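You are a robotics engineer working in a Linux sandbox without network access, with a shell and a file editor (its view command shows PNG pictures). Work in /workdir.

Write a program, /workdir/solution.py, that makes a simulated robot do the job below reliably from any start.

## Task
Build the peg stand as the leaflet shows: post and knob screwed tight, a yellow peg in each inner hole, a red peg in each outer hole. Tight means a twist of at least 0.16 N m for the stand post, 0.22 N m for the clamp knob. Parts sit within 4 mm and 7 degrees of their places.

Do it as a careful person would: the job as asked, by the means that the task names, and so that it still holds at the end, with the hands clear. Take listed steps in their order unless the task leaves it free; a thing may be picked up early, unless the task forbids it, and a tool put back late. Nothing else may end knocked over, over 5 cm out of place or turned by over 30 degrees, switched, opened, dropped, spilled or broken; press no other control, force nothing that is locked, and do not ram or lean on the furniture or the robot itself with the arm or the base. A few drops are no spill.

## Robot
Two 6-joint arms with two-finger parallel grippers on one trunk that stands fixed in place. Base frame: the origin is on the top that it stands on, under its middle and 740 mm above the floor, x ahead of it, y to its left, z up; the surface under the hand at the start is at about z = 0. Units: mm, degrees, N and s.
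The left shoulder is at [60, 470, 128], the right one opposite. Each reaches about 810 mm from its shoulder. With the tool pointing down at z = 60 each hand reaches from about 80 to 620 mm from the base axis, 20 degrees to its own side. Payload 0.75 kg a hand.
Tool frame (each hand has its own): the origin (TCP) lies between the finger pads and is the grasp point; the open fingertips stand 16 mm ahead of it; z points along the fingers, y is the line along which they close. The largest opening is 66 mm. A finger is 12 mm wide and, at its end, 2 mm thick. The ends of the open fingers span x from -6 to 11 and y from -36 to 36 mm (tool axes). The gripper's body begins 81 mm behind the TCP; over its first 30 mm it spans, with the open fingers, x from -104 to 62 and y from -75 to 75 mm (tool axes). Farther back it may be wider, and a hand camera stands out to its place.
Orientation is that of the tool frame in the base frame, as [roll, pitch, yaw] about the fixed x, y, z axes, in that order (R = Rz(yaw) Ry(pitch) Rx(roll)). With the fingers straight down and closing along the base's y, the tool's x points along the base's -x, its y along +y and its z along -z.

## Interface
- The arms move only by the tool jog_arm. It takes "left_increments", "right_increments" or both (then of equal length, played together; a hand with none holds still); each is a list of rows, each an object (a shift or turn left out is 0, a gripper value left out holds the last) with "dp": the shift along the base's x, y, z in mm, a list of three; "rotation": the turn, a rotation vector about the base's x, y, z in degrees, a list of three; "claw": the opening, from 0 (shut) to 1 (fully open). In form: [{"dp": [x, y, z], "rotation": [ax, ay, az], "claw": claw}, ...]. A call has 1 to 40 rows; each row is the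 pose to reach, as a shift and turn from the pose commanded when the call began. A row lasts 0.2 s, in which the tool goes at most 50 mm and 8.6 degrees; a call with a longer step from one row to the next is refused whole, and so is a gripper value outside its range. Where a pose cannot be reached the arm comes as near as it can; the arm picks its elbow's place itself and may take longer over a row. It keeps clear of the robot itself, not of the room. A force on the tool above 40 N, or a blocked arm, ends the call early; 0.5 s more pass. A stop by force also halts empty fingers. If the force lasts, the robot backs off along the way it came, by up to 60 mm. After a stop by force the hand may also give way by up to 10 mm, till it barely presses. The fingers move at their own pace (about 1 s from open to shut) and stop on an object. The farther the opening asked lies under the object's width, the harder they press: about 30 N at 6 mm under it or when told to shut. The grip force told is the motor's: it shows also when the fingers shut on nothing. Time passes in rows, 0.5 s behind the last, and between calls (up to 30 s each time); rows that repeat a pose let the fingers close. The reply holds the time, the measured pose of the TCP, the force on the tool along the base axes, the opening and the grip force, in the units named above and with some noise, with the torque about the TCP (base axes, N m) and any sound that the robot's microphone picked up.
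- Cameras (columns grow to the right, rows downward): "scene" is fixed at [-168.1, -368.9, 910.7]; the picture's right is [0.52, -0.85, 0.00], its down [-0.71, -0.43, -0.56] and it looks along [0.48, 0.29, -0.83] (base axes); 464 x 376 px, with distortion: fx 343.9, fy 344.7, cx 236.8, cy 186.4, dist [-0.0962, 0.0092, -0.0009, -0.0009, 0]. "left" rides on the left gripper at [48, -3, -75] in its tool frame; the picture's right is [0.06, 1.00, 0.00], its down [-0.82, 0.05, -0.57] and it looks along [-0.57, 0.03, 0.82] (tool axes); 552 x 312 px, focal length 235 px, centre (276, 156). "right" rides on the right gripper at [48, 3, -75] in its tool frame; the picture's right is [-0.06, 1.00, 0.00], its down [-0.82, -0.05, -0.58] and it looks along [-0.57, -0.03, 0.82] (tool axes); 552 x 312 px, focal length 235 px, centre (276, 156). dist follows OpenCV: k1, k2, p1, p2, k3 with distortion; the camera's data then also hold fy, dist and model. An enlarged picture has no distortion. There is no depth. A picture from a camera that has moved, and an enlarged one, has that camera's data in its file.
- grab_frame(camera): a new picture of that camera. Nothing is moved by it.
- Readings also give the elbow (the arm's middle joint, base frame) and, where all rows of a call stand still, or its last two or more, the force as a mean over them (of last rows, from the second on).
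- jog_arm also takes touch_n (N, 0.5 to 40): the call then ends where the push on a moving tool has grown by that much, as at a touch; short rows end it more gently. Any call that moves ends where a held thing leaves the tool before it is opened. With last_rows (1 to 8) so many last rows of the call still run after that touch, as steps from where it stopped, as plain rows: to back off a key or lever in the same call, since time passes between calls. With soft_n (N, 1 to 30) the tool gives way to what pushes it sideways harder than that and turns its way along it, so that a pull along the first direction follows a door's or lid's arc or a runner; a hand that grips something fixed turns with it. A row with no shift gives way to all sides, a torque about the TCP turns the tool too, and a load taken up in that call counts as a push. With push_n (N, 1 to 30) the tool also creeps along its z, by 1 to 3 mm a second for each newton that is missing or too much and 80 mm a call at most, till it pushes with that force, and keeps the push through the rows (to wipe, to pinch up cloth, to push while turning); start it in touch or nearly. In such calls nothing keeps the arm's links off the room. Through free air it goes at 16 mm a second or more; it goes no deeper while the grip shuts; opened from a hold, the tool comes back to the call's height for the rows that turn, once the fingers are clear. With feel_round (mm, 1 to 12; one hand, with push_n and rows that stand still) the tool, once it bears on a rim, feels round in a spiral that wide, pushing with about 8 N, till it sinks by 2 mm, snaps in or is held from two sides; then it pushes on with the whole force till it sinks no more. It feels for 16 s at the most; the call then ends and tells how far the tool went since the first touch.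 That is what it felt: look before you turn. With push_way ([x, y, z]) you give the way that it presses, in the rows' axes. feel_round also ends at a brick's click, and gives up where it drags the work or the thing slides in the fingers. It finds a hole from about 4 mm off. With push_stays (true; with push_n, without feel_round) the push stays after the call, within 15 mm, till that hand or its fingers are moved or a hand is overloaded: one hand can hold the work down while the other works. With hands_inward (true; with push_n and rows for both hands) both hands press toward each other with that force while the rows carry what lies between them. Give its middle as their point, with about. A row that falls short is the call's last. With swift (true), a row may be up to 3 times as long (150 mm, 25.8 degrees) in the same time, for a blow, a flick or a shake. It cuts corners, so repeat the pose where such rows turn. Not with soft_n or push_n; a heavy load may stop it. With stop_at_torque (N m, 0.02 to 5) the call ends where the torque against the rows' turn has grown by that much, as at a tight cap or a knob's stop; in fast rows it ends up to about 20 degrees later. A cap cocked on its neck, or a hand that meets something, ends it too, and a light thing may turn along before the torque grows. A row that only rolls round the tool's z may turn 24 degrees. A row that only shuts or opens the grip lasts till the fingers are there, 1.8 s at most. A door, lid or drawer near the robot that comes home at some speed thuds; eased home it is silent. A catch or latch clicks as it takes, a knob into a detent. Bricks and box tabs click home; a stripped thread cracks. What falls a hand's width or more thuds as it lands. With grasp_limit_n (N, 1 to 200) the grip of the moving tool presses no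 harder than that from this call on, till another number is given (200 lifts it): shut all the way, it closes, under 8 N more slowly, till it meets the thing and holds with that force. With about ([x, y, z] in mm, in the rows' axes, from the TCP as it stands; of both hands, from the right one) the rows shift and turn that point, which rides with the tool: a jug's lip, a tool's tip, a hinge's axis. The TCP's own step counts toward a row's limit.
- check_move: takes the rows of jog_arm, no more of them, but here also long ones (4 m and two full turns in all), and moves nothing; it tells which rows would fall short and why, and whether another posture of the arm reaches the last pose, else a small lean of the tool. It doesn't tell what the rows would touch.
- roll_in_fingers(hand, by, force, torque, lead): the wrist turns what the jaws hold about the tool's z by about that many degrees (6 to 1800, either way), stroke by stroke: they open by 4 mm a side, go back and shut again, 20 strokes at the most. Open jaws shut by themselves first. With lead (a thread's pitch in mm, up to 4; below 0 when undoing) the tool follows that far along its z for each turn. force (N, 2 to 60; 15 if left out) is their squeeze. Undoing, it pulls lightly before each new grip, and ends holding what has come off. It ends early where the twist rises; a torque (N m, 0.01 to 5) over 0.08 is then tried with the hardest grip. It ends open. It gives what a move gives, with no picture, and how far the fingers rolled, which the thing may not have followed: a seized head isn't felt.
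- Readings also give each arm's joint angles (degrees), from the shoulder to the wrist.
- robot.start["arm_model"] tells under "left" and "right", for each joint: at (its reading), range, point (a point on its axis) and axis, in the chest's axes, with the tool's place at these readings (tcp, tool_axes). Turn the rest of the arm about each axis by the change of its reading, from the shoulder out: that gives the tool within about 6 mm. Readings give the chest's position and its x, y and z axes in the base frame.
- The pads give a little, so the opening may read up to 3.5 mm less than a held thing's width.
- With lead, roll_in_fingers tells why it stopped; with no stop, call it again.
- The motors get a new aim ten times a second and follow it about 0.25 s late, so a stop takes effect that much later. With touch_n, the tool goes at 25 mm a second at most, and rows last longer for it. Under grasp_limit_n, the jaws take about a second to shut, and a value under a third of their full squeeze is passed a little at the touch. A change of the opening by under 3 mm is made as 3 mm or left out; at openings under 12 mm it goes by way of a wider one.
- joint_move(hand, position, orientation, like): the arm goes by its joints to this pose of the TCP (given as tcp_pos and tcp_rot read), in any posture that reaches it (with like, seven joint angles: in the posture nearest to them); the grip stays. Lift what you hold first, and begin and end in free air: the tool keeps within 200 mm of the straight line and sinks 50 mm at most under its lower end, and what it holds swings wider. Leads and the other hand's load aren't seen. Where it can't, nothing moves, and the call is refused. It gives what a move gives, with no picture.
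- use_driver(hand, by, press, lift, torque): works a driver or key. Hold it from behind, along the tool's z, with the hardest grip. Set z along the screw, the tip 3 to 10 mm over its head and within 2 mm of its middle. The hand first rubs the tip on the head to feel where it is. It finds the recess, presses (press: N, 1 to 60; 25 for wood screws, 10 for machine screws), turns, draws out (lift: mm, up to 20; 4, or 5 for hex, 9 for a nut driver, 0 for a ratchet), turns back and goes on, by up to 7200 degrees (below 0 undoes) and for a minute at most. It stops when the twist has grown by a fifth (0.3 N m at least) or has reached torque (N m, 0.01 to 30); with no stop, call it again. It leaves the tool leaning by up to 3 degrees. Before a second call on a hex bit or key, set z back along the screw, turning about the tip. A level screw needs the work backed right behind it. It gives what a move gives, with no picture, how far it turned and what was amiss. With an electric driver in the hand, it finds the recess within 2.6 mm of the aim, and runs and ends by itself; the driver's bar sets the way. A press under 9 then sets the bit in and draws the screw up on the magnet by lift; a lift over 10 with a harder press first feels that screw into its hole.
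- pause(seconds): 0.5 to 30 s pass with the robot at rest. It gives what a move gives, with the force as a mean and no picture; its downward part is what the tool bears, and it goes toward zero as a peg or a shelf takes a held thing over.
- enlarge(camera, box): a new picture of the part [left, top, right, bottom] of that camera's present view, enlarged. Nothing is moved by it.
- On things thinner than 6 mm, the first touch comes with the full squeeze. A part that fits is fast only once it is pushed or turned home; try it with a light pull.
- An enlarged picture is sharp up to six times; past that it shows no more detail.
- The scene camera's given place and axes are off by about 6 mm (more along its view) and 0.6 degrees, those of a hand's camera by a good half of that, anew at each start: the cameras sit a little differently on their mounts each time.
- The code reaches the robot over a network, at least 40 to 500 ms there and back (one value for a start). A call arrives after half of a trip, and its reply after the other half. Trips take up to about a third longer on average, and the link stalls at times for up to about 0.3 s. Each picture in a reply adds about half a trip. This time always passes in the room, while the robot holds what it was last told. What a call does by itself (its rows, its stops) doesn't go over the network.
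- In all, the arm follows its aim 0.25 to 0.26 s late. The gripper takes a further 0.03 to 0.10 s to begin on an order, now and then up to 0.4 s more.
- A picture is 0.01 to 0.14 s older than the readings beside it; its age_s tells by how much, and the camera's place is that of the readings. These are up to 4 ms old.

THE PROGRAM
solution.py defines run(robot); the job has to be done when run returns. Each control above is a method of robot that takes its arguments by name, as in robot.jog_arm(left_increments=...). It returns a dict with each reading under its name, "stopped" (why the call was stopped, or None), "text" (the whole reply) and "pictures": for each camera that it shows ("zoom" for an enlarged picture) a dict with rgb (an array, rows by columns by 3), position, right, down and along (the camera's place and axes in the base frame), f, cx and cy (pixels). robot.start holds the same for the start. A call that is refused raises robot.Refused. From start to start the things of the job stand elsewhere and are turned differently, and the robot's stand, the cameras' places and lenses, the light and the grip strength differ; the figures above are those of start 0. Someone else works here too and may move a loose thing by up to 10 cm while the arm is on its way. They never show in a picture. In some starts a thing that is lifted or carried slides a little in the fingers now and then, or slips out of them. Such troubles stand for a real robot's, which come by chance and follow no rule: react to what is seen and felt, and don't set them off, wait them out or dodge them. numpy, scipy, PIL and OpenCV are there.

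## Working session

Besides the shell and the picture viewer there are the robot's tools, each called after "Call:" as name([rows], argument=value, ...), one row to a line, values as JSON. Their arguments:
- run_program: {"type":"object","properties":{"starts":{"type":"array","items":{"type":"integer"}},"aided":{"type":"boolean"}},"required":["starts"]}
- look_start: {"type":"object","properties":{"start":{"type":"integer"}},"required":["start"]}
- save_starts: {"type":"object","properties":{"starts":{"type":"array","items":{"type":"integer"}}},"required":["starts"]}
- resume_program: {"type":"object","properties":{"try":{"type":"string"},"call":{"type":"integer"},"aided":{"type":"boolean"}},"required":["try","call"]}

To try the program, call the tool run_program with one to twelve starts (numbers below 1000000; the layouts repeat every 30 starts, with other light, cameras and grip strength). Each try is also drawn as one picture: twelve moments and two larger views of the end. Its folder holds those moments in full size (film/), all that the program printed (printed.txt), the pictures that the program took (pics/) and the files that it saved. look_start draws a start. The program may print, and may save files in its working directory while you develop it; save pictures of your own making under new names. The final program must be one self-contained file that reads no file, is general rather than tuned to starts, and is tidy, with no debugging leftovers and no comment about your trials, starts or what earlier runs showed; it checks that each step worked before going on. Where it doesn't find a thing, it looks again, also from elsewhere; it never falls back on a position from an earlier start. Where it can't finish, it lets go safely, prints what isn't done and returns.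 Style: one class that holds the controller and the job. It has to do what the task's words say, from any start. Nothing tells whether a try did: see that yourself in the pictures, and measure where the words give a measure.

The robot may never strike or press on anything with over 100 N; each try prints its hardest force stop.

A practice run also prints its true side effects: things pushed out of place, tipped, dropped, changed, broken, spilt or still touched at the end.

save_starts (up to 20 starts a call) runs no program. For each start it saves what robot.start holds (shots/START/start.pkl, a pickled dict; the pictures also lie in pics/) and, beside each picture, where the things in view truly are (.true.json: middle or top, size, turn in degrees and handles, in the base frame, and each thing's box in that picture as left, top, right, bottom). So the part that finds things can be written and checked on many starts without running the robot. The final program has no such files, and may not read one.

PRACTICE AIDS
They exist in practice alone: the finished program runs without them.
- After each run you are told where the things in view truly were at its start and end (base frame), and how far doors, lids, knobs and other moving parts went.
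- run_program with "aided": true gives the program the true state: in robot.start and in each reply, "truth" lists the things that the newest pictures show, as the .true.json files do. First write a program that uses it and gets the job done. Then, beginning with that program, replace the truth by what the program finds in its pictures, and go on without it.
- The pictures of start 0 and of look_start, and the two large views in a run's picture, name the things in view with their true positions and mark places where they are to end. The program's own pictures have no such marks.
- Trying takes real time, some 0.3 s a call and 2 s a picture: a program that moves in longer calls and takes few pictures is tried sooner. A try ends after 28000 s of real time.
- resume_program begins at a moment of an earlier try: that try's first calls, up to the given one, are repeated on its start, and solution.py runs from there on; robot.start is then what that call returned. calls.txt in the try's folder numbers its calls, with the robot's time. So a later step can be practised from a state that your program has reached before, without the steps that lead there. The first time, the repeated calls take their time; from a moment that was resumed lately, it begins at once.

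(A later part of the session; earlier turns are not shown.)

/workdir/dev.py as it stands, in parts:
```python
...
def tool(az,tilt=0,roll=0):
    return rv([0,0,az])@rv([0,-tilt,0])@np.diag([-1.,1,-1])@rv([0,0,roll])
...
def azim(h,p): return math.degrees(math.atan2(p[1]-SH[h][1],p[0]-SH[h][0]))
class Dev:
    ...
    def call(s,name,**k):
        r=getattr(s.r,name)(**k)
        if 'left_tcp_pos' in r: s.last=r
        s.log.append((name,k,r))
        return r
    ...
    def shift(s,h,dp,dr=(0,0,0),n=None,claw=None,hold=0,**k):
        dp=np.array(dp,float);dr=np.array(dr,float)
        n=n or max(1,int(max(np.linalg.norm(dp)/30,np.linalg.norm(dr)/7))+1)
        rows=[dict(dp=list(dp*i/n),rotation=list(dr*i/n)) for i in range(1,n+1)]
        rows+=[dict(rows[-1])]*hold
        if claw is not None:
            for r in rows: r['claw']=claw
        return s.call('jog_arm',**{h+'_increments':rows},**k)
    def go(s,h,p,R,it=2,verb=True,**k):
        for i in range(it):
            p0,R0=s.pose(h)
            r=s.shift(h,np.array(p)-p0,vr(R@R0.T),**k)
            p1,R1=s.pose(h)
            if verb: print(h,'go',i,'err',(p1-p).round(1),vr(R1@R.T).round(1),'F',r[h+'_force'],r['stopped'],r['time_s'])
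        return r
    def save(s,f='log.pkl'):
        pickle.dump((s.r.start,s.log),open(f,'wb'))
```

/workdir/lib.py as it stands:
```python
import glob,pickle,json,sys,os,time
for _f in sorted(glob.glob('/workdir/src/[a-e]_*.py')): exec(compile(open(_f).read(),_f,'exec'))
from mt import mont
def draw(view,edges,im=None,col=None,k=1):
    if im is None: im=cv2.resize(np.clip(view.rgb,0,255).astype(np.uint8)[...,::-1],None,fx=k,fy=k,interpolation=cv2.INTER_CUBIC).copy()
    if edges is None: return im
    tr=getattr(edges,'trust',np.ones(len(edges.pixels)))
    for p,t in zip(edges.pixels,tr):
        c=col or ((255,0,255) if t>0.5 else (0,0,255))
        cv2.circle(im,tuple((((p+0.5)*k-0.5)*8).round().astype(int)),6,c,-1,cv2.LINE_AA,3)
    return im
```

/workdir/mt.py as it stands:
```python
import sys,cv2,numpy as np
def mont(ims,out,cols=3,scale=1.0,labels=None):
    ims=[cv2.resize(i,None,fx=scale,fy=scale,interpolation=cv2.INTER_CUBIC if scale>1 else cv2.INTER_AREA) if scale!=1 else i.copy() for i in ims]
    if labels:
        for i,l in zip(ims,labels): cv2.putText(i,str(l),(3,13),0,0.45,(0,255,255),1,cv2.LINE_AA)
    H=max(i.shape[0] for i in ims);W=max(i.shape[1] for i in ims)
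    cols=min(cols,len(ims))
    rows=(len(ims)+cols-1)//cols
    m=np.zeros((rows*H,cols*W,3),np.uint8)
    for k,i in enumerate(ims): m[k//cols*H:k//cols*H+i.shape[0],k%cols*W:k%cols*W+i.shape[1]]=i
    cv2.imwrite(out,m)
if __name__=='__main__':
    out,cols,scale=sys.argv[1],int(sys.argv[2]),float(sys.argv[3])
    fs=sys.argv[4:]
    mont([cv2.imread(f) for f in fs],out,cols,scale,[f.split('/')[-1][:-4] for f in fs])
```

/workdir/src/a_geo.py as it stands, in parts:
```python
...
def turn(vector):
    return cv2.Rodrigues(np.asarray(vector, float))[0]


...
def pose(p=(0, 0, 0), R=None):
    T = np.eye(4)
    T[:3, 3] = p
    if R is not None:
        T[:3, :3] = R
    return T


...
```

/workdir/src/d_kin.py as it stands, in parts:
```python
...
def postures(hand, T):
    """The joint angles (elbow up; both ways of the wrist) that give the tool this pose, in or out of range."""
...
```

```bash
cd /workdir && cat geom.py fing.py lay.py solution.py; ls shots/0 shots/0/pics start0/pics; python -c "
import json;d=json.load(open('shots/0/pics/000_scene.true.json'));print(json.dumps(d)[:3000])"
```

```text
from lib import *
GREEN,WHITE,RED,YELLOW=(-1,1,0),(0.2,0.3,0.5),(1,-1,0),(0.5,0.5,-1)
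G0=dict(
 foot=dict(R=85,Ri=81,h=22,fl=12,c0=24,c1=12,ch=28,sr=4,H=40),
 post=dict(r=11,l1=193,rc=16,l2=198,l3=200,pr=4,H=246),
 hub=dict(r=11,H=34,w=8,L=29,h=23,pw=5.5,p0=12.5,p1=26,b=4.5),
 knob=dict(R=24,f=4,r=16,H=20,b=4),
 arm=dict(L=133,n=37,w=13.5,t=12,nw=8,t0=2,t1=14,tw=5,H=28.5,h0=64,h1=116,hr=9),
 peg=dict(r0=5,z0=5,r=7,zs=46,rs=8.5,z1=54,z2=65,R=12.5,z3=73,rt=10,H=76))
def build(n,g):
    g=Record(**g)
    if n=='foot':
        s=shape(GREEN,[(g.R,0),(g.R,g.fl),(g.c0,g.fl),(g.c1,g.ch),(g.sr,g.ch),(g.sr,g.H)],circles=[(g.R,g.h),(g.Ri,g.h)])
        return s
    if n=='post': return shape(WHITE,[(g.r,0),(g.r,g.l1),(g.rc,g.l2),(g.rc,g.l3),(g.pr,g.l3),(g.pr,g.H)])
    if n=='hub':
        R=spin(Z,math.pi/2)
        pk=[carry(np.linalg.matrix_power(R,k),block(g.p0,g.p1,-g.pw,g.pw,5,g.h)) for k in range(4)]
        return shape(GREEN,[(g.r,g.h-0.3),(g.r,g.H)],[block(-g.L,g.L,-g.w,g.w,0,g.h),block(-g.w,g.w,-g.L,g.L,0,g.h)],pk,circles=[(g.b,g.H)])
    if n=='knob': return shape(GREEN,[(g.R,0),(g.R,g.f),(g.r,g.f),(g.r,g.H)],circles=[(g.b,g.H),(g.b,0)])
    if n=='arm': return shape(WHITE,blocks=[block(g.n,g.L,-g.w,g.w,-g.t,0),block(0,g.n,-g.nw,g.nw,-g.t,0),block(g.t0,g.t1,-g.tw,g.tw,-g.H,-g.t)],circles=[(g.hr,z,x,0) for z in (0,-g.t) for x in (g.h0,g.h1)])
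    if n in('red','yellow','peg'): return shape(RED if n=='red' else YELLOW,[(g.r0,0),(g.r,g.z0),(g.r,g.zs),(g.rs,g.zs),(g.rs,g.z1),(g.R,g.z2),(g.R,g.z3),(g.rt,g.H)])
def fit1(view,model,T,sig=spread(10,4),screens=(),slide=True):
    """single view fit; T = part in camera frame"""
    T0=T.copy(); d=np.zeros(6); P=np.diag(sig**2)
    for it,(reach,blurs) in enumerate([(10,(5,3.5,2.5)),(6,(2.5,1.8,1.3)),(4,(1.2,1,1)),(3,(0.9,0.9))]):
        T=T0@nudge(d); e=visible_edges(view,model,T,screens)
        if e is None: return T,0,None
        sl=np.zeros(2)
        if it==0 and slide:
            sl=best_slide(view,[e],np.eye(2)*(sig[:3].max()*e.scale.mean())**2)
            c=carry(T,model.middle); T0=shifted(T0,np.r_[sl*c[2]/view.f,0]); T=T0@nudge(d); e=visible_edges(view,model,T,screens)
            if e is None: return T,0,None
        trace_edges(view,e,reach)
        for b in blurs:
            T=T0@nudge(d); H,g,q=edge_equations(view,e,T,b); A=adjoint(T); H=A.T@H@A; g=A.T@g
            d=np.linalg.solve(np.linalg.inv(P)+H,g+H@d)
    T=T0@nudge(d); e.pixels=project(view,carry(T,e.points))
    return T,q,e

def guesses(t):
    c=np.array(t['centre']); y=t['yaw']*DEG; tl=t['tilt']*DEG; n=t['name']
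    Rz=turn(Z*y)
    if n=='peg arm':
        if t['tilt']>150: Rs=[turn(X*math.pi)]
        elif t['tilt']>60: Rs=[turn(Y*p*DEG)@turn(X*s*math.pi/2) for s in(1,-1) for p in (0,4,-4)]
        else: Rs=[turn(Y*s*tl) for s in(1,-1)]+[turn(X*s*tl) for s in(1,-1)]
        return 'arm',[pose(c,Rz@R)@pose([-66.5,0,15]) for R in Rs]
    if 'post' in n:
        if t['tilt']<10: return 'post',[pose(c-123*Z)]
        return 'post',[pose(c,shortest_turn(Z,[s*math.cos(y),s*math.sin(y),math.cos(tl)]))@pose([0,0,-123]) for s in (1,-1)]
    k={'weighted foot':('foot',20),'arm hub':('hub',17),'clamp knob':('knob',10),'red hanging peg':('red',38),'yellow hanging peg':('yellow',38)}.get(n)
    if k is None: return None,[]
    return k[0],[pose(c,Rz)@pose([0,0,-k[1]])]
def rackblock(W): return (stack_faces([block(-25,25,-15,15,-1,42),block(-15,15,-25,25,-1,42)]),W)
from geom import *
from scipy.optimize import least_squares
def wedge(g,w,s):
    return np.array([[[[-g[0],g[0]],[-g[6],g[1]]][1-k][ix], s*(w/2+[[g[4],g[2]],[g[5],g[3]]][o][k]), 16 if k else -44] for ix in(0,1) for o in(0,1) for k in(0,1)],float)
g0=np.array([6,22.6,0,2,2,20.,22])
data=[]
def contour(v):
    gr=v.rgb.max(2); m=(gr<np.percentile(gr[200:,:60],50)*0.5+np.median(gr[:60])*0.5).astype(np.uint8)
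    m=cv2.morphologyEx(m,cv2.MORPH_OPEN,np.ones((3,3),np.uint8))
    c=np.vstack([c[:,0] for c in cv2.findContours(m,cv2.RETR_EXTERNAL,cv2.CHAIN_APPROX_NONE)[0] if len(c)>300]).astype(float)
    c=c[(c>3).all(1)&(c<v.size-4).all(1)][::3]
    gs=cv2.GaussianBlur(gr,(0,0),1.5); gx=cv2.Sobel(gs,cv2.CV_32F,1,0); gy=cv2.Sobel(gs,cv2.CV_32F,0,1)
    n=unit(np.c_[sample(gx,c[:,None])[:,0],sample(gy,c[:,None])[:,0]]); o=np.arange(-3,3.1,.5)
    pr=np.diff(sample(gr,c[:,None]+o[:,None]*n[:,None]),axis=1).clip(0)**2
    return c+n*((pr*(o[1:]-.25)).sum(1)/(pr.sum(1)+1e-9))[:,None]
for r in ('005_start0','005_start2','005_start10'):
    st,log=pickle.load(open(f'runs/{r}/log.pkl','rb')); last=st
    for n,k,rep in log:
        if 'right_tcp_pos' in rep: last=rep
        if n=='enlarge' and k['camera']!='scene':
            h=k['camera']; v=make_view(rep['pictures']['zoom'])
            T=pose(last[h+'_tcp_pos'],Rotation.from_euler('xyz',last[h+'_tcp_rot'],degrees=True).as_matrix())
            if last[h+'_gripper_width']>10:
                c=contour(v); w=last[h+'_gripper_width']
                c=c[np.abs(c[:,0]-276)<w*3.2+140]
                data.append((r+h,v,inverse(v.told)@T,w,c))
keys=sorted({d[0] for d in data})
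def res(x):
    out=[]
    for k,v,T,w,c in data:
        d=x[7+6*keys.index(k):][:6]; r=[]
        for s in(1,-1):
            eq=ConvexHull(project(v,carry(T@nudge(d),wedge(x,w,s)))).equations
            r.append((c@eq[:,:2].T+eq[:,2]).max(1))
        out.append(np.minimum(*r)*0.5)
    return np.concatenate(out+[(x[7:].reshape(-1,6)/spread(3,.35)).ravel()])
x=np.r_[g0,np.zeros(6*len(keys))]
for fs in (5,1,.3): x=least_squares(res,x,x_scale=np.r_[np.ones(7),np.tile(spread(1,.3),len(keys))],loss='cauchy',f_scale=fs,max_nfev=40).x
g=x[:7]; D={k:x[7+6*i:][:6] for i,k in enumerate(keys)}
print(g.round(2),np.median(np.abs(res(x))))
for k in keys: print(k,D[k][:3].round(2),(D[k][3:]/DEG).round(2))
ims=[]
for k,v,T,w,c in data[:6]:
    im=draw(v,None)
    for s in(1,-1):
        p=project(v,carry(T@nudge(D[k]),wedge(g,w,s))); cv2.polylines(im,[(p[ConvexHull(p).vertices]*8).astype(np.int32)],True,(255,0,255),1,cv2.LINE_AA,3)
    ims.append(im)
mont(ims,'v/a.png',3)
def mdl(g,w):
    m=shape((-.33,-.33,-.33),blocks=[wedge(g,w,1),wedge(g,w,-1)]); ok=m.points[:,2]>-25; m.points,m.ways=m.points[ok],m.ways[ok]; return m
A={'left':[],'right':[]}
for s in range(30):
    st=pickle.load(open(f'shots/{s}/start.pkl','rb'))
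    for h in A:
        v=make_view(st['pictures'][h]); T=inverse(v.told)@pose(st[h+'_tcp_pos'],Rotation.from_euler('xyz',st[h+'_tcp_rot'],degrees=True).as_matrix())
        m=mdl(g,st[h+'_gripper_width']); T1,q,e=fit1(v,m,T,spread(3,.3)); A[h].append(np.r_[(inverse(T)@T1)[:3,3],q])
for h in A: print(h,np.mean(A[h],0).round(2),np.std(A[h],0).round(2))
import json,pickle,numpy as np
for s in range(30):
    th={}
    for c in ['scene','left','right']:
        for t in json.load(open(f'shots/{s}/pics/000_{c}.true.json'))['things']:
            th[(t['name'],tuple(t['centre']))]=t
    d=pickle.load(open(f'shots/{s}/start.pkl','rb'))
    p=d['pictures']['scene']
    print(s,'cam',p['position'].astype(int),int(p['f']),'n',len(th), 'chest',d['chest position'], d['arm_model']['left']['point'][0])
    o=''
    for n in ['weighted foot','stand post','arm hub','clamp knob']:
        for t in th.values():
            if t['name']==n: o+=f" {n.split()[-1]}{[int(x) for x in t['centre']]}y{int(t['yaw'])}t{t['tilt']}"
    print('  ',o)
    print('   arms',' '.join(f"{[int(x) for x in t['centre']]}y{int(t['yaw'])}t{t['tilt']}" for t in th.values() if t['name']=='peg arm'))
    pg=np.array([t['centre'] for t in th.values() if 'hanging' in t['name']])
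    sz={(t['name'][:9],tuple(t['size'])) for t in th.values()}
    if s==0: sz0=sz
    print('   pegs',len(pg),pg.mean(0).round(), max(t['tilt'] for t in th.values() if 'hanging' in t['name']), sz-sz0)
import sys; sys.path.insert(0,'/workdir')
from dev import *
def run(robot):
    d=Dev(robot)
    tr=robot.start['truth']
    def P(n): return np.array([t['centre'] for t in tr if n in t['name']])
    sc=robot.start['pictures']['scene']
    def px(p):
        v=np.array(p)-sc['position']; x=np.array([v@sc['right'],v@sc['down']])/(v@sc['along']); x=x*(1+sc['dist'][0]*(x@x)); return x*sc['f']+[sc['cx'],sc['cy']]
    def jm(h,p,R):
        try: d.call('joint_move',hand=h,position=list(p),orientation=list(Rot.from_matrix(R).as_euler('xyz',degrees=True))); return True
        except robot.Refused as e: print('refused',h,p); return False
    def look(h,p,az,tilt,dist,box=(126,0,426,170)):
        R=tool(az,tilt); ray=R@np.array([-0.3,0,0.954])
        tcp=np.array(p)-ray*dist-R@np.array([48,0,-75])
        p0,R0=d.pose(h)
        if p0[2]<200: d.shift(h,[0,0,200-p0[2]])
        if not jm(h,[tcp[0],tcp[1],max(200,tcp[2])],R): return
        d.go(h,tcp,R,it=1,verb=False); d.call('pause',seconds=0.5)
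        d.call('enlarge',camera=h,box=list(box))
    for p in [P('foot')[0],P('hanging')[0],P('post')[0],P('hub')[0],P('knob')[0],*P('peg arm')]:
        u=px(p); w=39 if np.linalg.norm(p-P('post')[0])>1 else 60
        d.call('enlarge',camera='scene',box=[int(max(0,u[0]-w)),int(u[1]-w*.82),int(u[0]+w),int(u[1]+w*.82)])
    for t in tr:
        if t['name']=='peg arm':
            for side in (90,-90):
                az=(t['yaw']+side+180)%360-180
                if abs((az-azim('left',t['centre'])+180)%360-180)<110: look('left',t['centre'],az,28,230)
            look('left',t['centre'],azim('left',t['centre']),-12,230)
    d.shift('left',[0,0,150]); jm('left',[300,470,300],tool(0))
    for n in ('knob','hub','foot','post'):
        c=P(n)[0]; az=azim('right',c)
        for da,tl in ((-40,28),(0,-10),(35,20)):
            look('right',c,az+da,tl,{'foot':270,'post':330}.get(n,220),box=(126,0,426,170) if n in('foot','post') else (166,20,386,145))
    d.save()
shots/0:
pics
start.pkl

shots/0/pics:
000_left.json
000_left.png
000_left.true.json
000_right.json
000_right.png
000_right.true.json
000_scene.json
000_scene.png
000_scene.true.json

start0/pics:
000_left.json
000_left.png
000_right.json
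000_right.png
000_scene.json
000_scene.png
{"time_s": 0.0, "things": [{"name": "weighted foot", "centre": [201.0, -35.0, 28.0], "size": [170.0, 170.0, 40.0], "yaw": 25.0, "tilt": 0, "foot_top_z": [8.0, 48.0], "box": [173, 189, 231, 243]}, {"name": "arm hub", "centre": [485.0, -194.0, 25.0], "size": [58.0, 58.0, 34.0], "yaw": 166.0, "tilt": 0, "foot_top_z": [8.0, 42.0], "box": [285, 163, 303, 180]}, {"name": "peg arm", "centre": [205.0, 163.0, 10.0], "size": [133.0, 27.0, 30.0], "yaw": -53.0, "tilt": 5, "foot_top_z": [-10.0, 30.0], "box": [130, 180, 173, 192]}, {"name": "yellow hanging peg", "centre": [211.0, -197.0, 46.0], "size": [25.0, 25.0, 76.0], "yaw": -96.0, "tilt": 0, "foot_top_z": [8.0, 84.0], "box": [248, 225, 257, 237]}, {"name": "red hanging peg", "centre": [200.0, -296.0, 46.0], "size": [25.0, 25.0, 76.0], "yaw": -96.0, "tilt": 0, "foot_top_z": [8.0, 84.0], "box": [279, 246, 289, 257]}, {"name": "peg arm", "centre": [311.0, 236.0, 27.0], "size": [133.0, 27.0, 30.0], "yaw": -96.0, "tilt": 0, "foot_top_z": [12.0, 42.0], "box": [138, 139, 171, 163]}, {"name": "yellow hanging peg", "centre": [270.0, -254.0, 46.0], "size": [25.0, 25.0, 76.0], "yaw": -96.0, "tilt": 0, "foot_top_z": [8.0, 84.0], "box": [277, 218, 287, 230]}, {"name": "red hanging peg", "centre": [206.0, -246.0, 46.0], "size": [25.0, 25.0, 76.0], "yaw": -96.0, "tilt": 0, "foot_top_z": [8.0, 84.0], "box": [264, 235, 274, 247]}, {"name": "peg arm", "centre": [370.0, 230.0, 27.0], "size": [133.0, 27.0, 30.0], "yaw": -96.0, "tilt": 0, "foot_top_z": [12.0, 42.0], "box": [150, 128, 183, 151]}, {"name": "yellow hanging peg", "centre": [259.0, -353.0, 46.0], "size": [25.0, 25.0, 76.0], "yaw": -96.0, "tilt": 0, "foot_top_z": [8.0, 84.0], "box": [308, 238, 319, 250]}, {"name": "red hanging peg", "centre": [276.0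, -204.0, 46.0], "size": [25.0, 25.0, 76.0], "yaw": -96.0, "tilt": 0, "foot_top_z": [8.0, 84.0], "box": [262, 208, 272, 220]}, {"name": "peg arm", "centre": [431.0, 296.0, 17.0], "size": [133.0, 27.0, 30.0], "yaw": 85.0, "tilt": 13, "foot_top_z": [-12.0, 47.0], "box": [147, 114, 178, 134]}, {"name": "yellow hanging peg", "centre": [194.0, -346.0, 46.0], "size": [25.0, 25.0, 76.0], "yaw": -96.0, "tilt": 0, "foot_top_z": [8.0, 84.0], "box": [295, 257, 305, 269]}, {"name": "red hanging peg", "centre": [265.0, -303.0, 46.0], "size": [25.0, 25.0, 76.0], "yaw": -96.0, "tilt": 0, "foot_top_z": [8.0, 84.0], "box": [292, 228, 302, 239]}, {"name": "stand post", "centre": [412.0, -165.0, 22.0], "size": [32.0, 32.0, 246.0], "yaw": -158.0, "tilt": 89, "foot_top_z": [3.0, 41.0], "box": [268, 152, 283, 217]}, {"name": "clamp knob", "centre": [381.0, -296.0, 18.0], "size": [48.0, 46.0, 20.0], "yaw": -96.0, "tilt": 0, "foot_top_z": [8.0, 28.0], "box": [300, 204, 317, 219]}]}
```

View /workdir/start0/pics/000_scene.png

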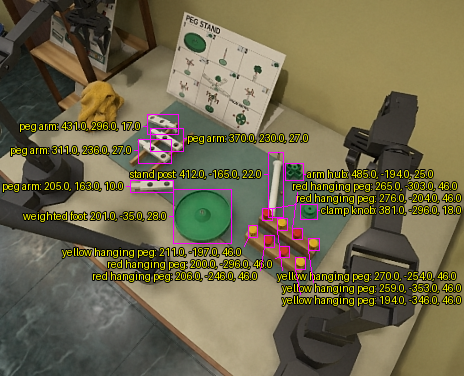

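```bash
cd /workdir && head -12 runs/006_start4/calls.txt | cut -c1-200; ls runs/006_start4; python - <<'E'
import pickle
st,log=pickle.load(open('runs/006_start4/log.pkl','rb'))
print({k:v for k,v in st.items() if k not in('pictures','truth','text','arm_model')})
for n,k,r in log:
    if n=='jog_arm': print(r['text']); break
for n,k,r in log:
    if n=='enlarge' and k['camera']=='left': print({a:b for a,b in r['pictures']['zoom'].items() if a!='rgb'}, r['pictures']['zoom']['rgb'].shape, k, r['text'][:300]); break
print(st['arm_model']['left'])
E
cat > solution.py <<'E'
import sys; sys.path.insert(0,'/workdir')
from dev import *
def run(robot):
    d=Dev(robot); rng=np.random.default_rng(1)
    def jm(h,p,R):
        try: d.call('joint_move',hand=h,position=list(p),orientation=list(Rot.from_matrix(R).as_euler('xyz',degrees=True))); return True
        except robot.Refused as e: print('refused',h,p); return False
    h='right'
    p=np.array([230,-70,290.]); R=tool(azim(h,p))
    d.shift('left',[-100,50,0])
    jm(h,p,R); d.go(h,p,R,it=1,verb=False)
    for i in range(3): d.call('pause',seconds=1)
    for ax in range(3):
        for s in (1,-1,1):
            for i in range(10): d.shift(h,np.eye(3)[ax]*s*1.5)
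    for ax in range(3):
        for s in (1,-1):
            for i in range(8): d.shift(h,[0,0,0],np.eye(3)[ax]*s*0.5)
    for i in range(20):
        d.shift(h,rng.normal(0,8,3),rng.normal(0,2,3),hold=2)
        if i%4==0: d.call('pause',seconds=2)
    # pictures of the hand
    p=np.array([330,-60,250.]); jm(h,p,tool(90,0))
    for q,az,t in (([330,260,250],-90,110),([560,200,250],-130,108)):
        if jm('left',q,tool(az,t)): d.call('grab_frame',camera='left')
    jm('left',[330,260,250],tool(-90,110))
    for roll in (90,180):
        jm(h,p,tool(90,0,roll-1)); d.call('grab_frame',camera='left')
    d.save()
E
```

```text
1 0.1 s enlarge
2 0.2 s enlarge
3 0.3 s enlarge
4 0.5 s enlarge
5 0.6 s enlarge
6 0.8 s enlarge
7 0.9 s enlarge
8 1.1 s enlarge
9 1.2 s enlarge
10 2.9 s joint_move
11 3.9 s jog_arm
12 5.0 s pause
calls.txt
film
film.png
log.pkl
pics
printed.txt
solution.py
{'stopped': None, 'time_s': 0.0, 'left_tcp_pos': [394.8, 468.8, 237.1], 'left_tcp_rot': [179.9, -1.3, 179.8], 'left_force': [0.4, 0.4, 0.8], 'left_wrist_torque': [0.03, 0.01, -0.04], 'left_gripper_width': 65.9, 'left_gripper_force': 0.1, 'left_joint angles': [0.3, -3.8, 0.0, 92.8, -0.1, 92.3, 0.0], 'left_elbow': [99.1, 470.0, 431.0], 'right_tcp_pos': [253.0, -371.7, 242.8], 'right_tcp_rot': [-179.6, -0.9, 179.6], 'right_force': [-0.2, -0.3, 0.2], 'right_wrist_torque': [0.01, -0.02, 0.01], 'right_gripper_width': 65.9, 'right_gripper_force': 0.2, 'right_joint angles': [26.9, -26.3, 0.0, 112.6, 0.1, 94.7, 27.3], 'right_elbow': [-10.9, -506.1, 422.9], 'chest position': [0.0, 0.1, 128.2], 'chest axes': [[1.0, 0.0002, 0.0], [-0.0002, 1.0, 0.0], [0.0, 0.0, 1.0]]}
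time_s: 3.9
left_tcp_pos: [179.2, 284.3, 141.2]
left_tcp_rot: [-180.0, 28.2, 106.6]
left_force: [0.2, -1.7, 3.3]
left_wrist_torque: [0.09, 0.05, 0.03]
left_gripper_width: 65.9
left_gripper_force: 0.0
left_joint angles: [45.9, -42.4, 0.0, 146.4, 16.1, 51.8, -34.8]
left_elbow: [-50.0, 584.1, 390.1]
right_tcp_pos: [252.7, -370.9, 242.7]
right_tcp_rot: [-179.8, -1.0, 179.6]
right_force: [0.3, 0.9, 1.4]
right_wrist_torque: [-0.05, 0.04, -0.08]
right_gripper_width: 65.9
right_gripper_force: 0.1
right_joint angles: [26.9, -26.3, 0.0, 112.6, 0.3, 94.7, 27.3]
right_elbow: [-10.9, -506.1, 422.9]
left joints allow a turn about the tool's z of: [140.0, -210.0]
chest position: [0.0, 0.1, 128.2]
chest axes: [[1.0, 0.0, 0.0], [0.0, 1.0, 0.0], [0.0, 0.0, 1.0]]
{'position': array([154.6, 356.3, 184. ]), 'right': array([ 0.9409,  0.3374, -0.0291]), 'down': array([ 0.1762, -0.4142,  0.893 ]), 'along': array([ 0.2893, -0.8453, -0.4492]), 'f': 431.4, 'cx': 276.0, 'cy': 286.3, 'age_s': 0.05} (312, 552, 3) {'camera': 'left', 'box': [126, 0, 426, 170]} 1.84 times; it has an f, cx and cy of its own
{'at': [0.26, -3.83, 0.0, 92.82, -0.09, 92.33, 0.01], 'range': [[-175.0, 175.0], [-104.0, 70.0], [0.0, 0.0], [2.0, 178.0], [-175.0, 175.0], [-105.0, 126.0], [-175.0, 175.0]], 'point': [[60.0, 470.0, -48.0], [60.0, 470.0, 0.0], [60.0, 470.0, 0.0], [99.4, 469.8, 303.3], [299.3, 468.9, 306.9], [399.3, 468.4, 308.7], [396.9, 468.6, 203.9]], 'axis': [[0.0, 0.0, -1.0], [0.0046, 1.0, 0.0], [0.0, 0.0, 0.0], [0.0046, 1.0, 0.0], [-0.9998, 0.0046, -0.0177], [0.0045, 1.0, 0.0016], [0.023, -0.0017, 0.9997]], 'slides': [False, False, False, False, False, False, False], 'tcp': [394.8, 468.8, 109.0], 'tool_axes': [[-0.9997, 0.0036, 0.0222], [0.0037, 1.0, 0.0016], [-0.0222, 0.0017, -0.9998]]}
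```

Call:
run_program(starts=[0,2], aided=true)

```text
start 0: the program ran to its end; ended at 219 s after 177 calls; force stops 0; side effects: none; picture: runs/007_start0/film.png
truly, at the start (base frame, mm): weighted foot middle [201.0, -35.0, 28.0], turned 25.0 degrees; arm hub middle [485.0, -194.0, 25.0], turned 166.0 degrees; peg arm middle [205.0, 163.0, 10.0], turned -53.0 degrees; yellow hanging peg middle [211.0, -197.0, 46.0], turned -96.0 degrees; red hanging peg middle [200.0, -296.0, 46.0], turned -96.0 degrees; peg arm middle [311.0, 236.0, 27.0], turned -96.0 degrees; yellow hanging peg middle [270.0, -254.0, 46.0], turned -96.0 degrees; red hanging peg middle [206.0, -246.0, 46.0], turned -96.0 degrees; peg arm middle [370.0, 230.0, 27.0], turned -96.0 degrees; yellow hanging peg middle [259.0, -353.0, 46.0], turned -96.0 degrees; red hanging peg middle [276.0, -204.0, 46.0], turned -96.0 degrees; peg arm middle [431.0, 296.0, 17.0], turned 85.0 degrees; yellow hanging peg middle [194.0, -346.0, 46.0], turned -96.0 degrees; red hanging peg middle [265.0, -303.0, 46.0], turned -96.0 degrees; stand post middle [412.0, -165.0, 22.0], turned -158.0 degrees; clamp knob middle [381.0, -296.0, 18.0], turned -96.0 degrees
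truly, at the end (base frame, mm): weighted foot middle [201.0, -35.0, 28.0], turned 25.0 degrees; arm hub middle [485.0, -194.0, 25.0], turned 166.0 degrees; peg arm middle [205.0, 163.0, 10.0], turned -53.0 degrees; yellow hanging peg middle [211.0, -197.0, 46.0], turned -96.0 degrees; red hanging peg middle [200.0, -296.0, 46.0], turned -96.0 degrees; peg arm middle [311.0, 236.0, 27.0], turned -96.0 degrees; yellow hanging peg middle [270.0, -254.0, 46.0], turned -96.0 degrees; red hanging peg middle [206.0, -246.0, 46.0], turned -96.0 degrees; peg arm middle [370.0, 230.0, 27.0], turned -96.0 degrees; yellow hanging peg middle [259.0, -353.0, 46.0], turned -96.0 degrees; red hanging peg middle [276.0, -204.0, 46.0], turned -96.0 degrees; peg arm middle [431.0, 296.0, 17.0], turned 85.0 degrees; yellow hanging peg middle [194.0, -346.0, 46.0], turned -96.0 degrees; red hanging peg middle [265.0, -303.0, 46.0], turned -96.0 degrees; stand post middle [412.0, -165.0, 22.0], turned -158.0 degrees; clamp knob middle [381.0, -296.0, 18.0], turned -96.0 degrees
refused left [330, 260, 250]
refused left [560, 200, 250]
refused left [330, 260, 250]

start 2: the program ran to its end; ended at 156 s after 177 calls; force stops 0; side effects: none; picture: runs/007_start2/film.png
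truly, at the start (base frame, mm): weighted foot middle [236.0, -33.0, 28.0], turned 31.0 degrees; arm hub middle [418.0, 104.0, 25.0], turned 91.0 degrees; peg arm middle [254.0, 304.0, 20.0], turned 100.0 degrees; yellow hanging peg middle [272.0, -197.0, 46.0], turned -89.0 degrees; red hanging peg middle [274.0, -297.0, 46.0], turned -89.0 degrees; peg arm middle [315.0, 246.0, 27.0], turned -89.0 degrees; yellow hanging peg middle [338.0, -245.0, 46.0], turned -89.0 degrees; red hanging peg middle [273.0, -247.0, 46.0], turned -89.0 degrees; peg arm middle [375.0, 247.0, 27.0], turned -89.0 degrees; yellow hanging peg middle [340.0, -345.0, 46.0], turned -89.0 degrees; red hanging peg middle [337.0, -195.0, 46.0], turned -89.0 degrees; peg arm middle [461.0, 243.0, 25.0], turned -125.0 degrees; yellow hanging peg middle [275.0, -347.0, 46.0], turned -89.0 degrees; red hanging peg middle [339.0, -295.0, 46.0], turned -89.0 degrees; stand post middle [553.0, -66.0, 19.0], turned -99.0 degrees; clamp knob middle [454.0, -274.0, 18.0], turned -89.0 degrees
truly, at the end (base frame, mm): weighted foot middle [236.0, -33.0, 28.0], turned 31.0 degrees; arm hub middle [418.0, 104.0, 25.0], turned 91.0 degrees; peg arm middle [254.0, 304.0, 20.0], turned 100.0 degrees; yellow hanging peg middle [272.0, -197.0, 46.0], turned -89.0 degrees; red hanging peg middle [274.0, -297.0, 46.0], turned -89.0 degrees; peg arm middle [315.0, 246.0, 27.0], turned -89.0 degrees; yellow hanging peg middle [338.0, -245.0, 46.0], turned -89.0 degrees; red hanging peg middle [273.0, -247.0, 46.0], turned -89.0 degrees; peg arm middle [375.0, 247.0, 27.0], turned -89.0 degrees; yellow hanging peg middle [340.0, -345.0, 46.0], turned -89.0 degrees; red hanging peg middle [337.0, -195.0, 46.0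], turned -89.0 degrees; peg arm middle [461.0, 243.0, 25.0], turned -125.0 degrees; yellow hanging peg middle [275.0, -347.0, 46.0], turned -89.0 degrees; red hanging peg middle [339.0, -295.0, 46.0], turned -89.0 degrees; stand post middle [553.0, -66.0, 19.0], turned -99.0 degrees; clamp knob middle [454.0, -274.0, 18.0], turned -89.0 degrees
refused left [330, 260, 250]
refused left [560, 200, 250]
refused left [330, 260, 250]
```

```bash
cd /workdir && cat > an1.py <<'E'
from lib import *
np.set_printoptions(linewidth=190,suppress=True,precision=2)
def told(r,h): return pose(r[h+'_tcp_pos'],Rotation.from_euler('xyz',r[h+'_tcp_rot'],degrees=True).as_matrix())
st,log=pickle.load(open(sys.argv[1]+'/log.pkl','rb')); h='right'
cmd=None
for i,(n,k,r) in enumerate(log):
    if n=='joint_move' and k['hand']==h:
        if cmd is not None: break
        cmd=pose(k['position'],Rotation.from_euler('xyz',k['orientation'],degrees=True).as_matrix())
    if cmd is None: continue
    dp=dr=np.zeros(3)
    if n=='jog_arm':
        row=k[h+'_increments'][-1]; dp=np.array(row['dp']); dr=np.array(row['rotation']); cmd=pose(cmd[:3,3]+dp,turn(dr*DEG)@cmd[:3,:3])
    T=told(r,h); q=postures(h,T)[0]; qc=postures(h,cmd)[0]
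    if i in eval(sys.argv[2]): print(i,n[:3],dp,dr,'|',(T[:3,3]-[230,-70,290]),'|',(q-qc)/DEG,r[h+'_force'])
E
python an1.py runs/007_start0 'list(range(0,28))+list(range(66,90))+list(range(144,170))'
```

```text
1 joi [0. 0. 0.] [0. 0. 0.] | [ 0.3 -1.1 -7.9] | [-0.1   0.38  1.02  0.01  0.    0.58] [-4.4, -10.3, -5.5]
2 jog [-0.3  1.1  7.9] [ 1.29 -0.56  0.67] | [ 0.4  1.2 -4. ] | [-0.13  0.78  1.2   0.11 -0.08  0.46] [-2.3, -8.1, -6.1]
3 pau [0. 0. 0.] [0. 0. 0.] | [ 0.4  1.1 -3.8] | [-0.13  0.77  1.17  0.11 -0.04  0.45] [-1.9, -2.3, -2.6]
4 pau [0. 0. 0.] [0. 0. 0.] | [ 0.4  1.1 -3.8] | [-0.13  0.77  1.17  0.11 -0.04  0.45] [-0.8, -2.4, -2.1]
5 pau [0. 0. 0.] [0. 0. 0.] | [ 0.4  1.1 -3.8] | [-0.13  0.77  1.17  0.11 -0.04  0.45] [-0.9, -2.7, -3.2]
6 jog [1.5 0.  0. ] [0. 0. 0.] | [ 0.5  1.1 -2.7] | [0.04 0.63 1.17 0.1  0.   0.52] [-3.9, -8.0, -5.4]
7 jog [1.5 0.  0. ] [0. 0. 0.] | [ 0.9  1.4 -0.1] | [0.19 0.54 0.78 0.1  0.18 0.37] [-4.6, -10.5, -6.8]
8 jog [1.5 0.  0. ] [0. 0. 0.] | [1.2 1.8 0.1] | [0.36 0.53 0.76 0.09 0.22 0.34] [-6.6, -10.3, -7.2]
9 jog [1.5 0.  0. ] [0. 0. 0.] | [1.9 2.5 0.3] | [0.49 0.63 0.56 0.09 0.31 0.47] [-4.9, -10.1, -6.9]
10 jog [1.5 0.  0. ] [0. 0. 0.] | [ 3.8  2.3 -0.5] | [0.43 0.54 0.85 0.08 0.11 0.51] [-4.8, -10.2, -7.3]
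11 jog [1.5 0.  0. ] [0. 0. 0.] | [ 5.   2.  -0.4] | [0.46 0.44 0.99 0.08 0.07 0.53] [-5.5, -10.2, -6.9]
12 jog [1.5 0.  0. ] [0. 0. 0.] | [ 7.2  2.2 -0.6] | [0.38 0.55 0.87 0.07 0.09 0.46] [-4.8, -9.5, -8.0]
13 jog [1.5 0.  0. ] [0. 0. 0.] | [8.7 3.3 0.5] | [0.44 0.83 0.2  0.07 0.37 0.42] [-5.1, -10.6, -6.7]
14 jog [1.5 0.  0. ] [0. 0. 0.] | [9.7 2.9 0.7] | [0.48 0.69 0.38 0.07 0.33 0.55] [-4.3, -8.1, -5.9]
15 jog [1.5 0.  0. ] [0. 0. 0.] | [11.6  3.6 -0.1] | [0.47 0.83 0.32 0.06 0.25 0.54] [-5.2, -11.6, -7.3]
16 jog [-1.5 -0.  -0. ] [0. 0. 0.] | [11.6  3.6  0. ] | [0.29 1.02 0.01 0.07 0.38 0.37] [-2.8, -5.6, -4.1]
17 jog [-1.5 -0.  -0. ] [0. 0. 0.] | [11.6  3.7  0. ] | [ 0.12  1.22 -0.3   0.07  0.49  0.19] [-1.1, -3.2, -1.9]
18 jog [-1.5 -0.  -0. ] [0. 0. 0.] | [11.7  4.1 -1. ] | [-0.05  1.4  -0.39  0.08  0.39  0.02] [3.4, 6.9, 5.2]
19 jog [-1.5 -0.  -0. ] [0. 0. 0.] | [11.8  4.  -2.1] | [-0.25  1.55 -0.39  0.08  0.34 -0.17] [4.2, 8.7, 5.5]
20 jog [-1.5 -0.  -0. ] [0. 0. 0.] | [11.5  4.  -6.5] | [-0.39  1.65  0.35  0.07 -0.09 -0.32] [6.0, 12.2, 6.2]
21 jog [-1.5 -0.  -0. ] [0. 0. 0.] | [ 9.7  4.1 -6.1] | [-0.35  1.67  0.23  0.07 -0.   -0.28] [6.8, 11.6, 6.6]
22 jog [-1.5 -0.  -0. ] [0. 0. 0.] | [ 8.7  3.4 -5.7] | [-0.45  1.59  0.29  0.08  0.03 -0.38] [6.0, 11.5, 6.6]
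23 jog [-1.5 -0.  -0. ] [0. 0. 0.] | [ 7.   4.  -5.7] | [-0.4   1.71  0.1   0.09  0.09 -0.32] [6.0, 11.9, 6.1]
24 jog [-1.5 -0.  -0. ] [0. 0. 0.] | [ 7.2  3.7 -6.9] | [-0.62  1.71  0.34  0.09 -0.15 -0.55] [6.5, 11.3, 5.9]
25 jog [-1.5 -0.  -0. ] [0. 0. 0.] | [ 5.   3.5 -6.4] | [-0.56  1.62  0.38  0.1  -0.1  -0.48] [6.4, 11.8, 6.7]
26 jog [1.5 0.  0. ] [0. 0. 0.] | [ 5.   3.4 -6.4] | [-0.38  1.44  0.66  0.09 -0.2  -0.3 ] [3.4, 5.2, 1.0]
27 jog [1.5 0.  0. ] [0. 0. 0.] | [ 5.   3.3 -6.4] | [-0.2   1.26  0.94  0.09 -0.3  -0.12] [2.0, 4.7, -0.3]
66 jog [0.  0.  1.5] [0. 0. 0.] | [17.5 15.3  0.9] | [-0.4   0.45  1.01  0.09 -0.16 -0.32] [-2.8, -8.1, -5.1]
67 jog [0.  0.  1.5] [0. 0. 0.] | [17.5 15.5  2.9] | [-0.39  0.45  0.92  0.09 -0.16 -0.31] [-5.8, -12.3, -8.6]
68 jog [0.  0.  1.5] [0. 0. 0.] | [17.7 15.7  3.9] | [-0.4   0.56  0.84  0.09 -0.09 -0.32] [-4.7, -12.3, -8.1]
69 jog [0.  0.  1.5] [0. 0. 0.] | [17.6 14.9  5.8] | [-0.43  0.22  1.32  0.09 -0.34 -0.35] [-4.0, -12.2, -8.3]
70 jog [0.  0.  1.5] [0. 0. 0.] | [17.6 15.3  6.8] | [-0.41  0.37  1.19  0.09 -0.25 -0.32] [-5.5, -12.2, -7.8]
71 jog [0.  0.  1.5] [0. 0. 0.] | [17.9 16.1  8.7] | [-0.4   0.59  0.74  0.09 -0.12 -0.32] [-4.2, -12.2, -8.1]
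72 jog [0.  0.  1.5] [0. 0. 0.] | [18.  16.  10.6] | [-0.42  0.75  0.39  0.09  0.17 -0.33] [-4.8, -12.0, -7.8]
73 jog [0.  0.  1.5] [0. 0. 0.] | [17.7 15.8 11.6] | [-0.4   0.4   1.09  0.09 -0.28 -0.31] [-5.0, -11.9, -9.4]
74 jog [0.  0.  1.5] [0. 0. 0.] | [17.6 15.5 12.5] | [-0.4   0.14  1.65  0.09 -0.59 -0.31] [-6.0, -12.1, -8.2]
75 jog [0.  0.  1.5] [0. 0. 0.] | [18.1 15.9 13.7] | [-0.44  0.27  1.51  0.09 -0.57 -0.35] [-4.7, -9.6, -7.1]
76 jog [-0.  -0.  -1.5] [0. 0. 0.] | [18.1 15.9 13.6] | [-0.44  0.56  0.71  0.09 -0.07 -0.35] [-4.5, -10.7, -7.8]
77 jog [-0.  -0.  -1.5] [0. 0. 0.] | [18.4 17.1 13.9] | [-0.41  1.12 -0.62  0.1   0.51 -0.32] [2.1, 0.1, 2.2]
78 jog [-0.  -0.  -1.5] [0. 0. 0.] | [19.  18.2  8.2] | [-0.42  1.35 -0.13  0.09  0.18 -0.33] [4.4, 8.2, 6.2]
79 jog [-0.  -0.  -1.5] [0. 0. 0.] | [19.4 19.2  3.9] | [-0.41  1.67 -0.07  0.07  0.11 -0.33] [6.4, 11.5, 6.9]
80 jog [-0.  -0.  -1.5] [0. 0. 0.] | [19.5 19.8  0.5] | [-0.39  1.84  0.03  0.07  0.03 -0.31] [8.5, 14.3, 8.0]
81 jog [-0.  -0.  -1.5] [0. 0. 0.] | [18.7 19.6 -1. ] | [-0.3   1.8   0.1   0.06  0.1  -0.23] [7.3, 13.0, 7.6]
82 jog [-0.  -0.  -1.5] [0. 0. 0.] | [18.6 19.6 -2.6] | [-0.29  1.79  0.14  0.06  0.07 -0.22] [6.1, 13.8, 7.4]
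83 jog [-0.  -0.  -1.5] [0. 0. 0.] | [18.8 20.2 -4.6] | [-0.29  1.84  0.17  0.07 -0.1  -0.21] [6.3, 14.0, 7.4]
84 jog [-0.  -0.  -1.5] [0. 0. 0.] | [18.6 19.5 -6.4] | [-0.3   1.69  0.47  0.06 -0.16 -0.22] [6.8, 14.0, 7.5]
85 jog [-0.  -0.  -1.5] [0. 0. 0.] | [18.3 19.2 -7.2] | [-0.28  1.56  0.55  0.07 -0.2  -0.21] [7.8, 13.3, 7.6]
86 jog [0.  0.  1.5] [0. 0. 0.] | [17.9 17.8 -6.4] | [-0.35  1.32  1.09  0.16 -0.2  -0.24] [-0.5, -3.4, -5.1]
87 jog [0.  0.  1.5] [0. 0. 0.] | [17.4 17.1 -2.8] | [-0.28  1.06  1.09  0.06 -0.15 -0.21] [-1.8, -4.6, -5.0]
88 jog [0.  0.  1.5] [0. 0. 0.] | [17.2 16.6  0.4] | [-0.29  0.86  1.08  0.07 -0.13 -0.21] [-1.7, -7.3, -6.2]
89 jog [0.  0.  1.5] [0. 0. 0.] | [17.  16.1  3.9] | [-0.3   0.58  1.11  0.08 -0.2  -0.22] [-4.4, -8.8, -7.1]Traceback (most recent call last):
  File "/workdir/an1.py", line 14, in <module>
    T=told(r,h); q=postures(h,T)[0]; qc=postures(h,cmd)[0]
                                        ~~~~~~~~~~~~~~~^^^
IndexError: list index out of range
```

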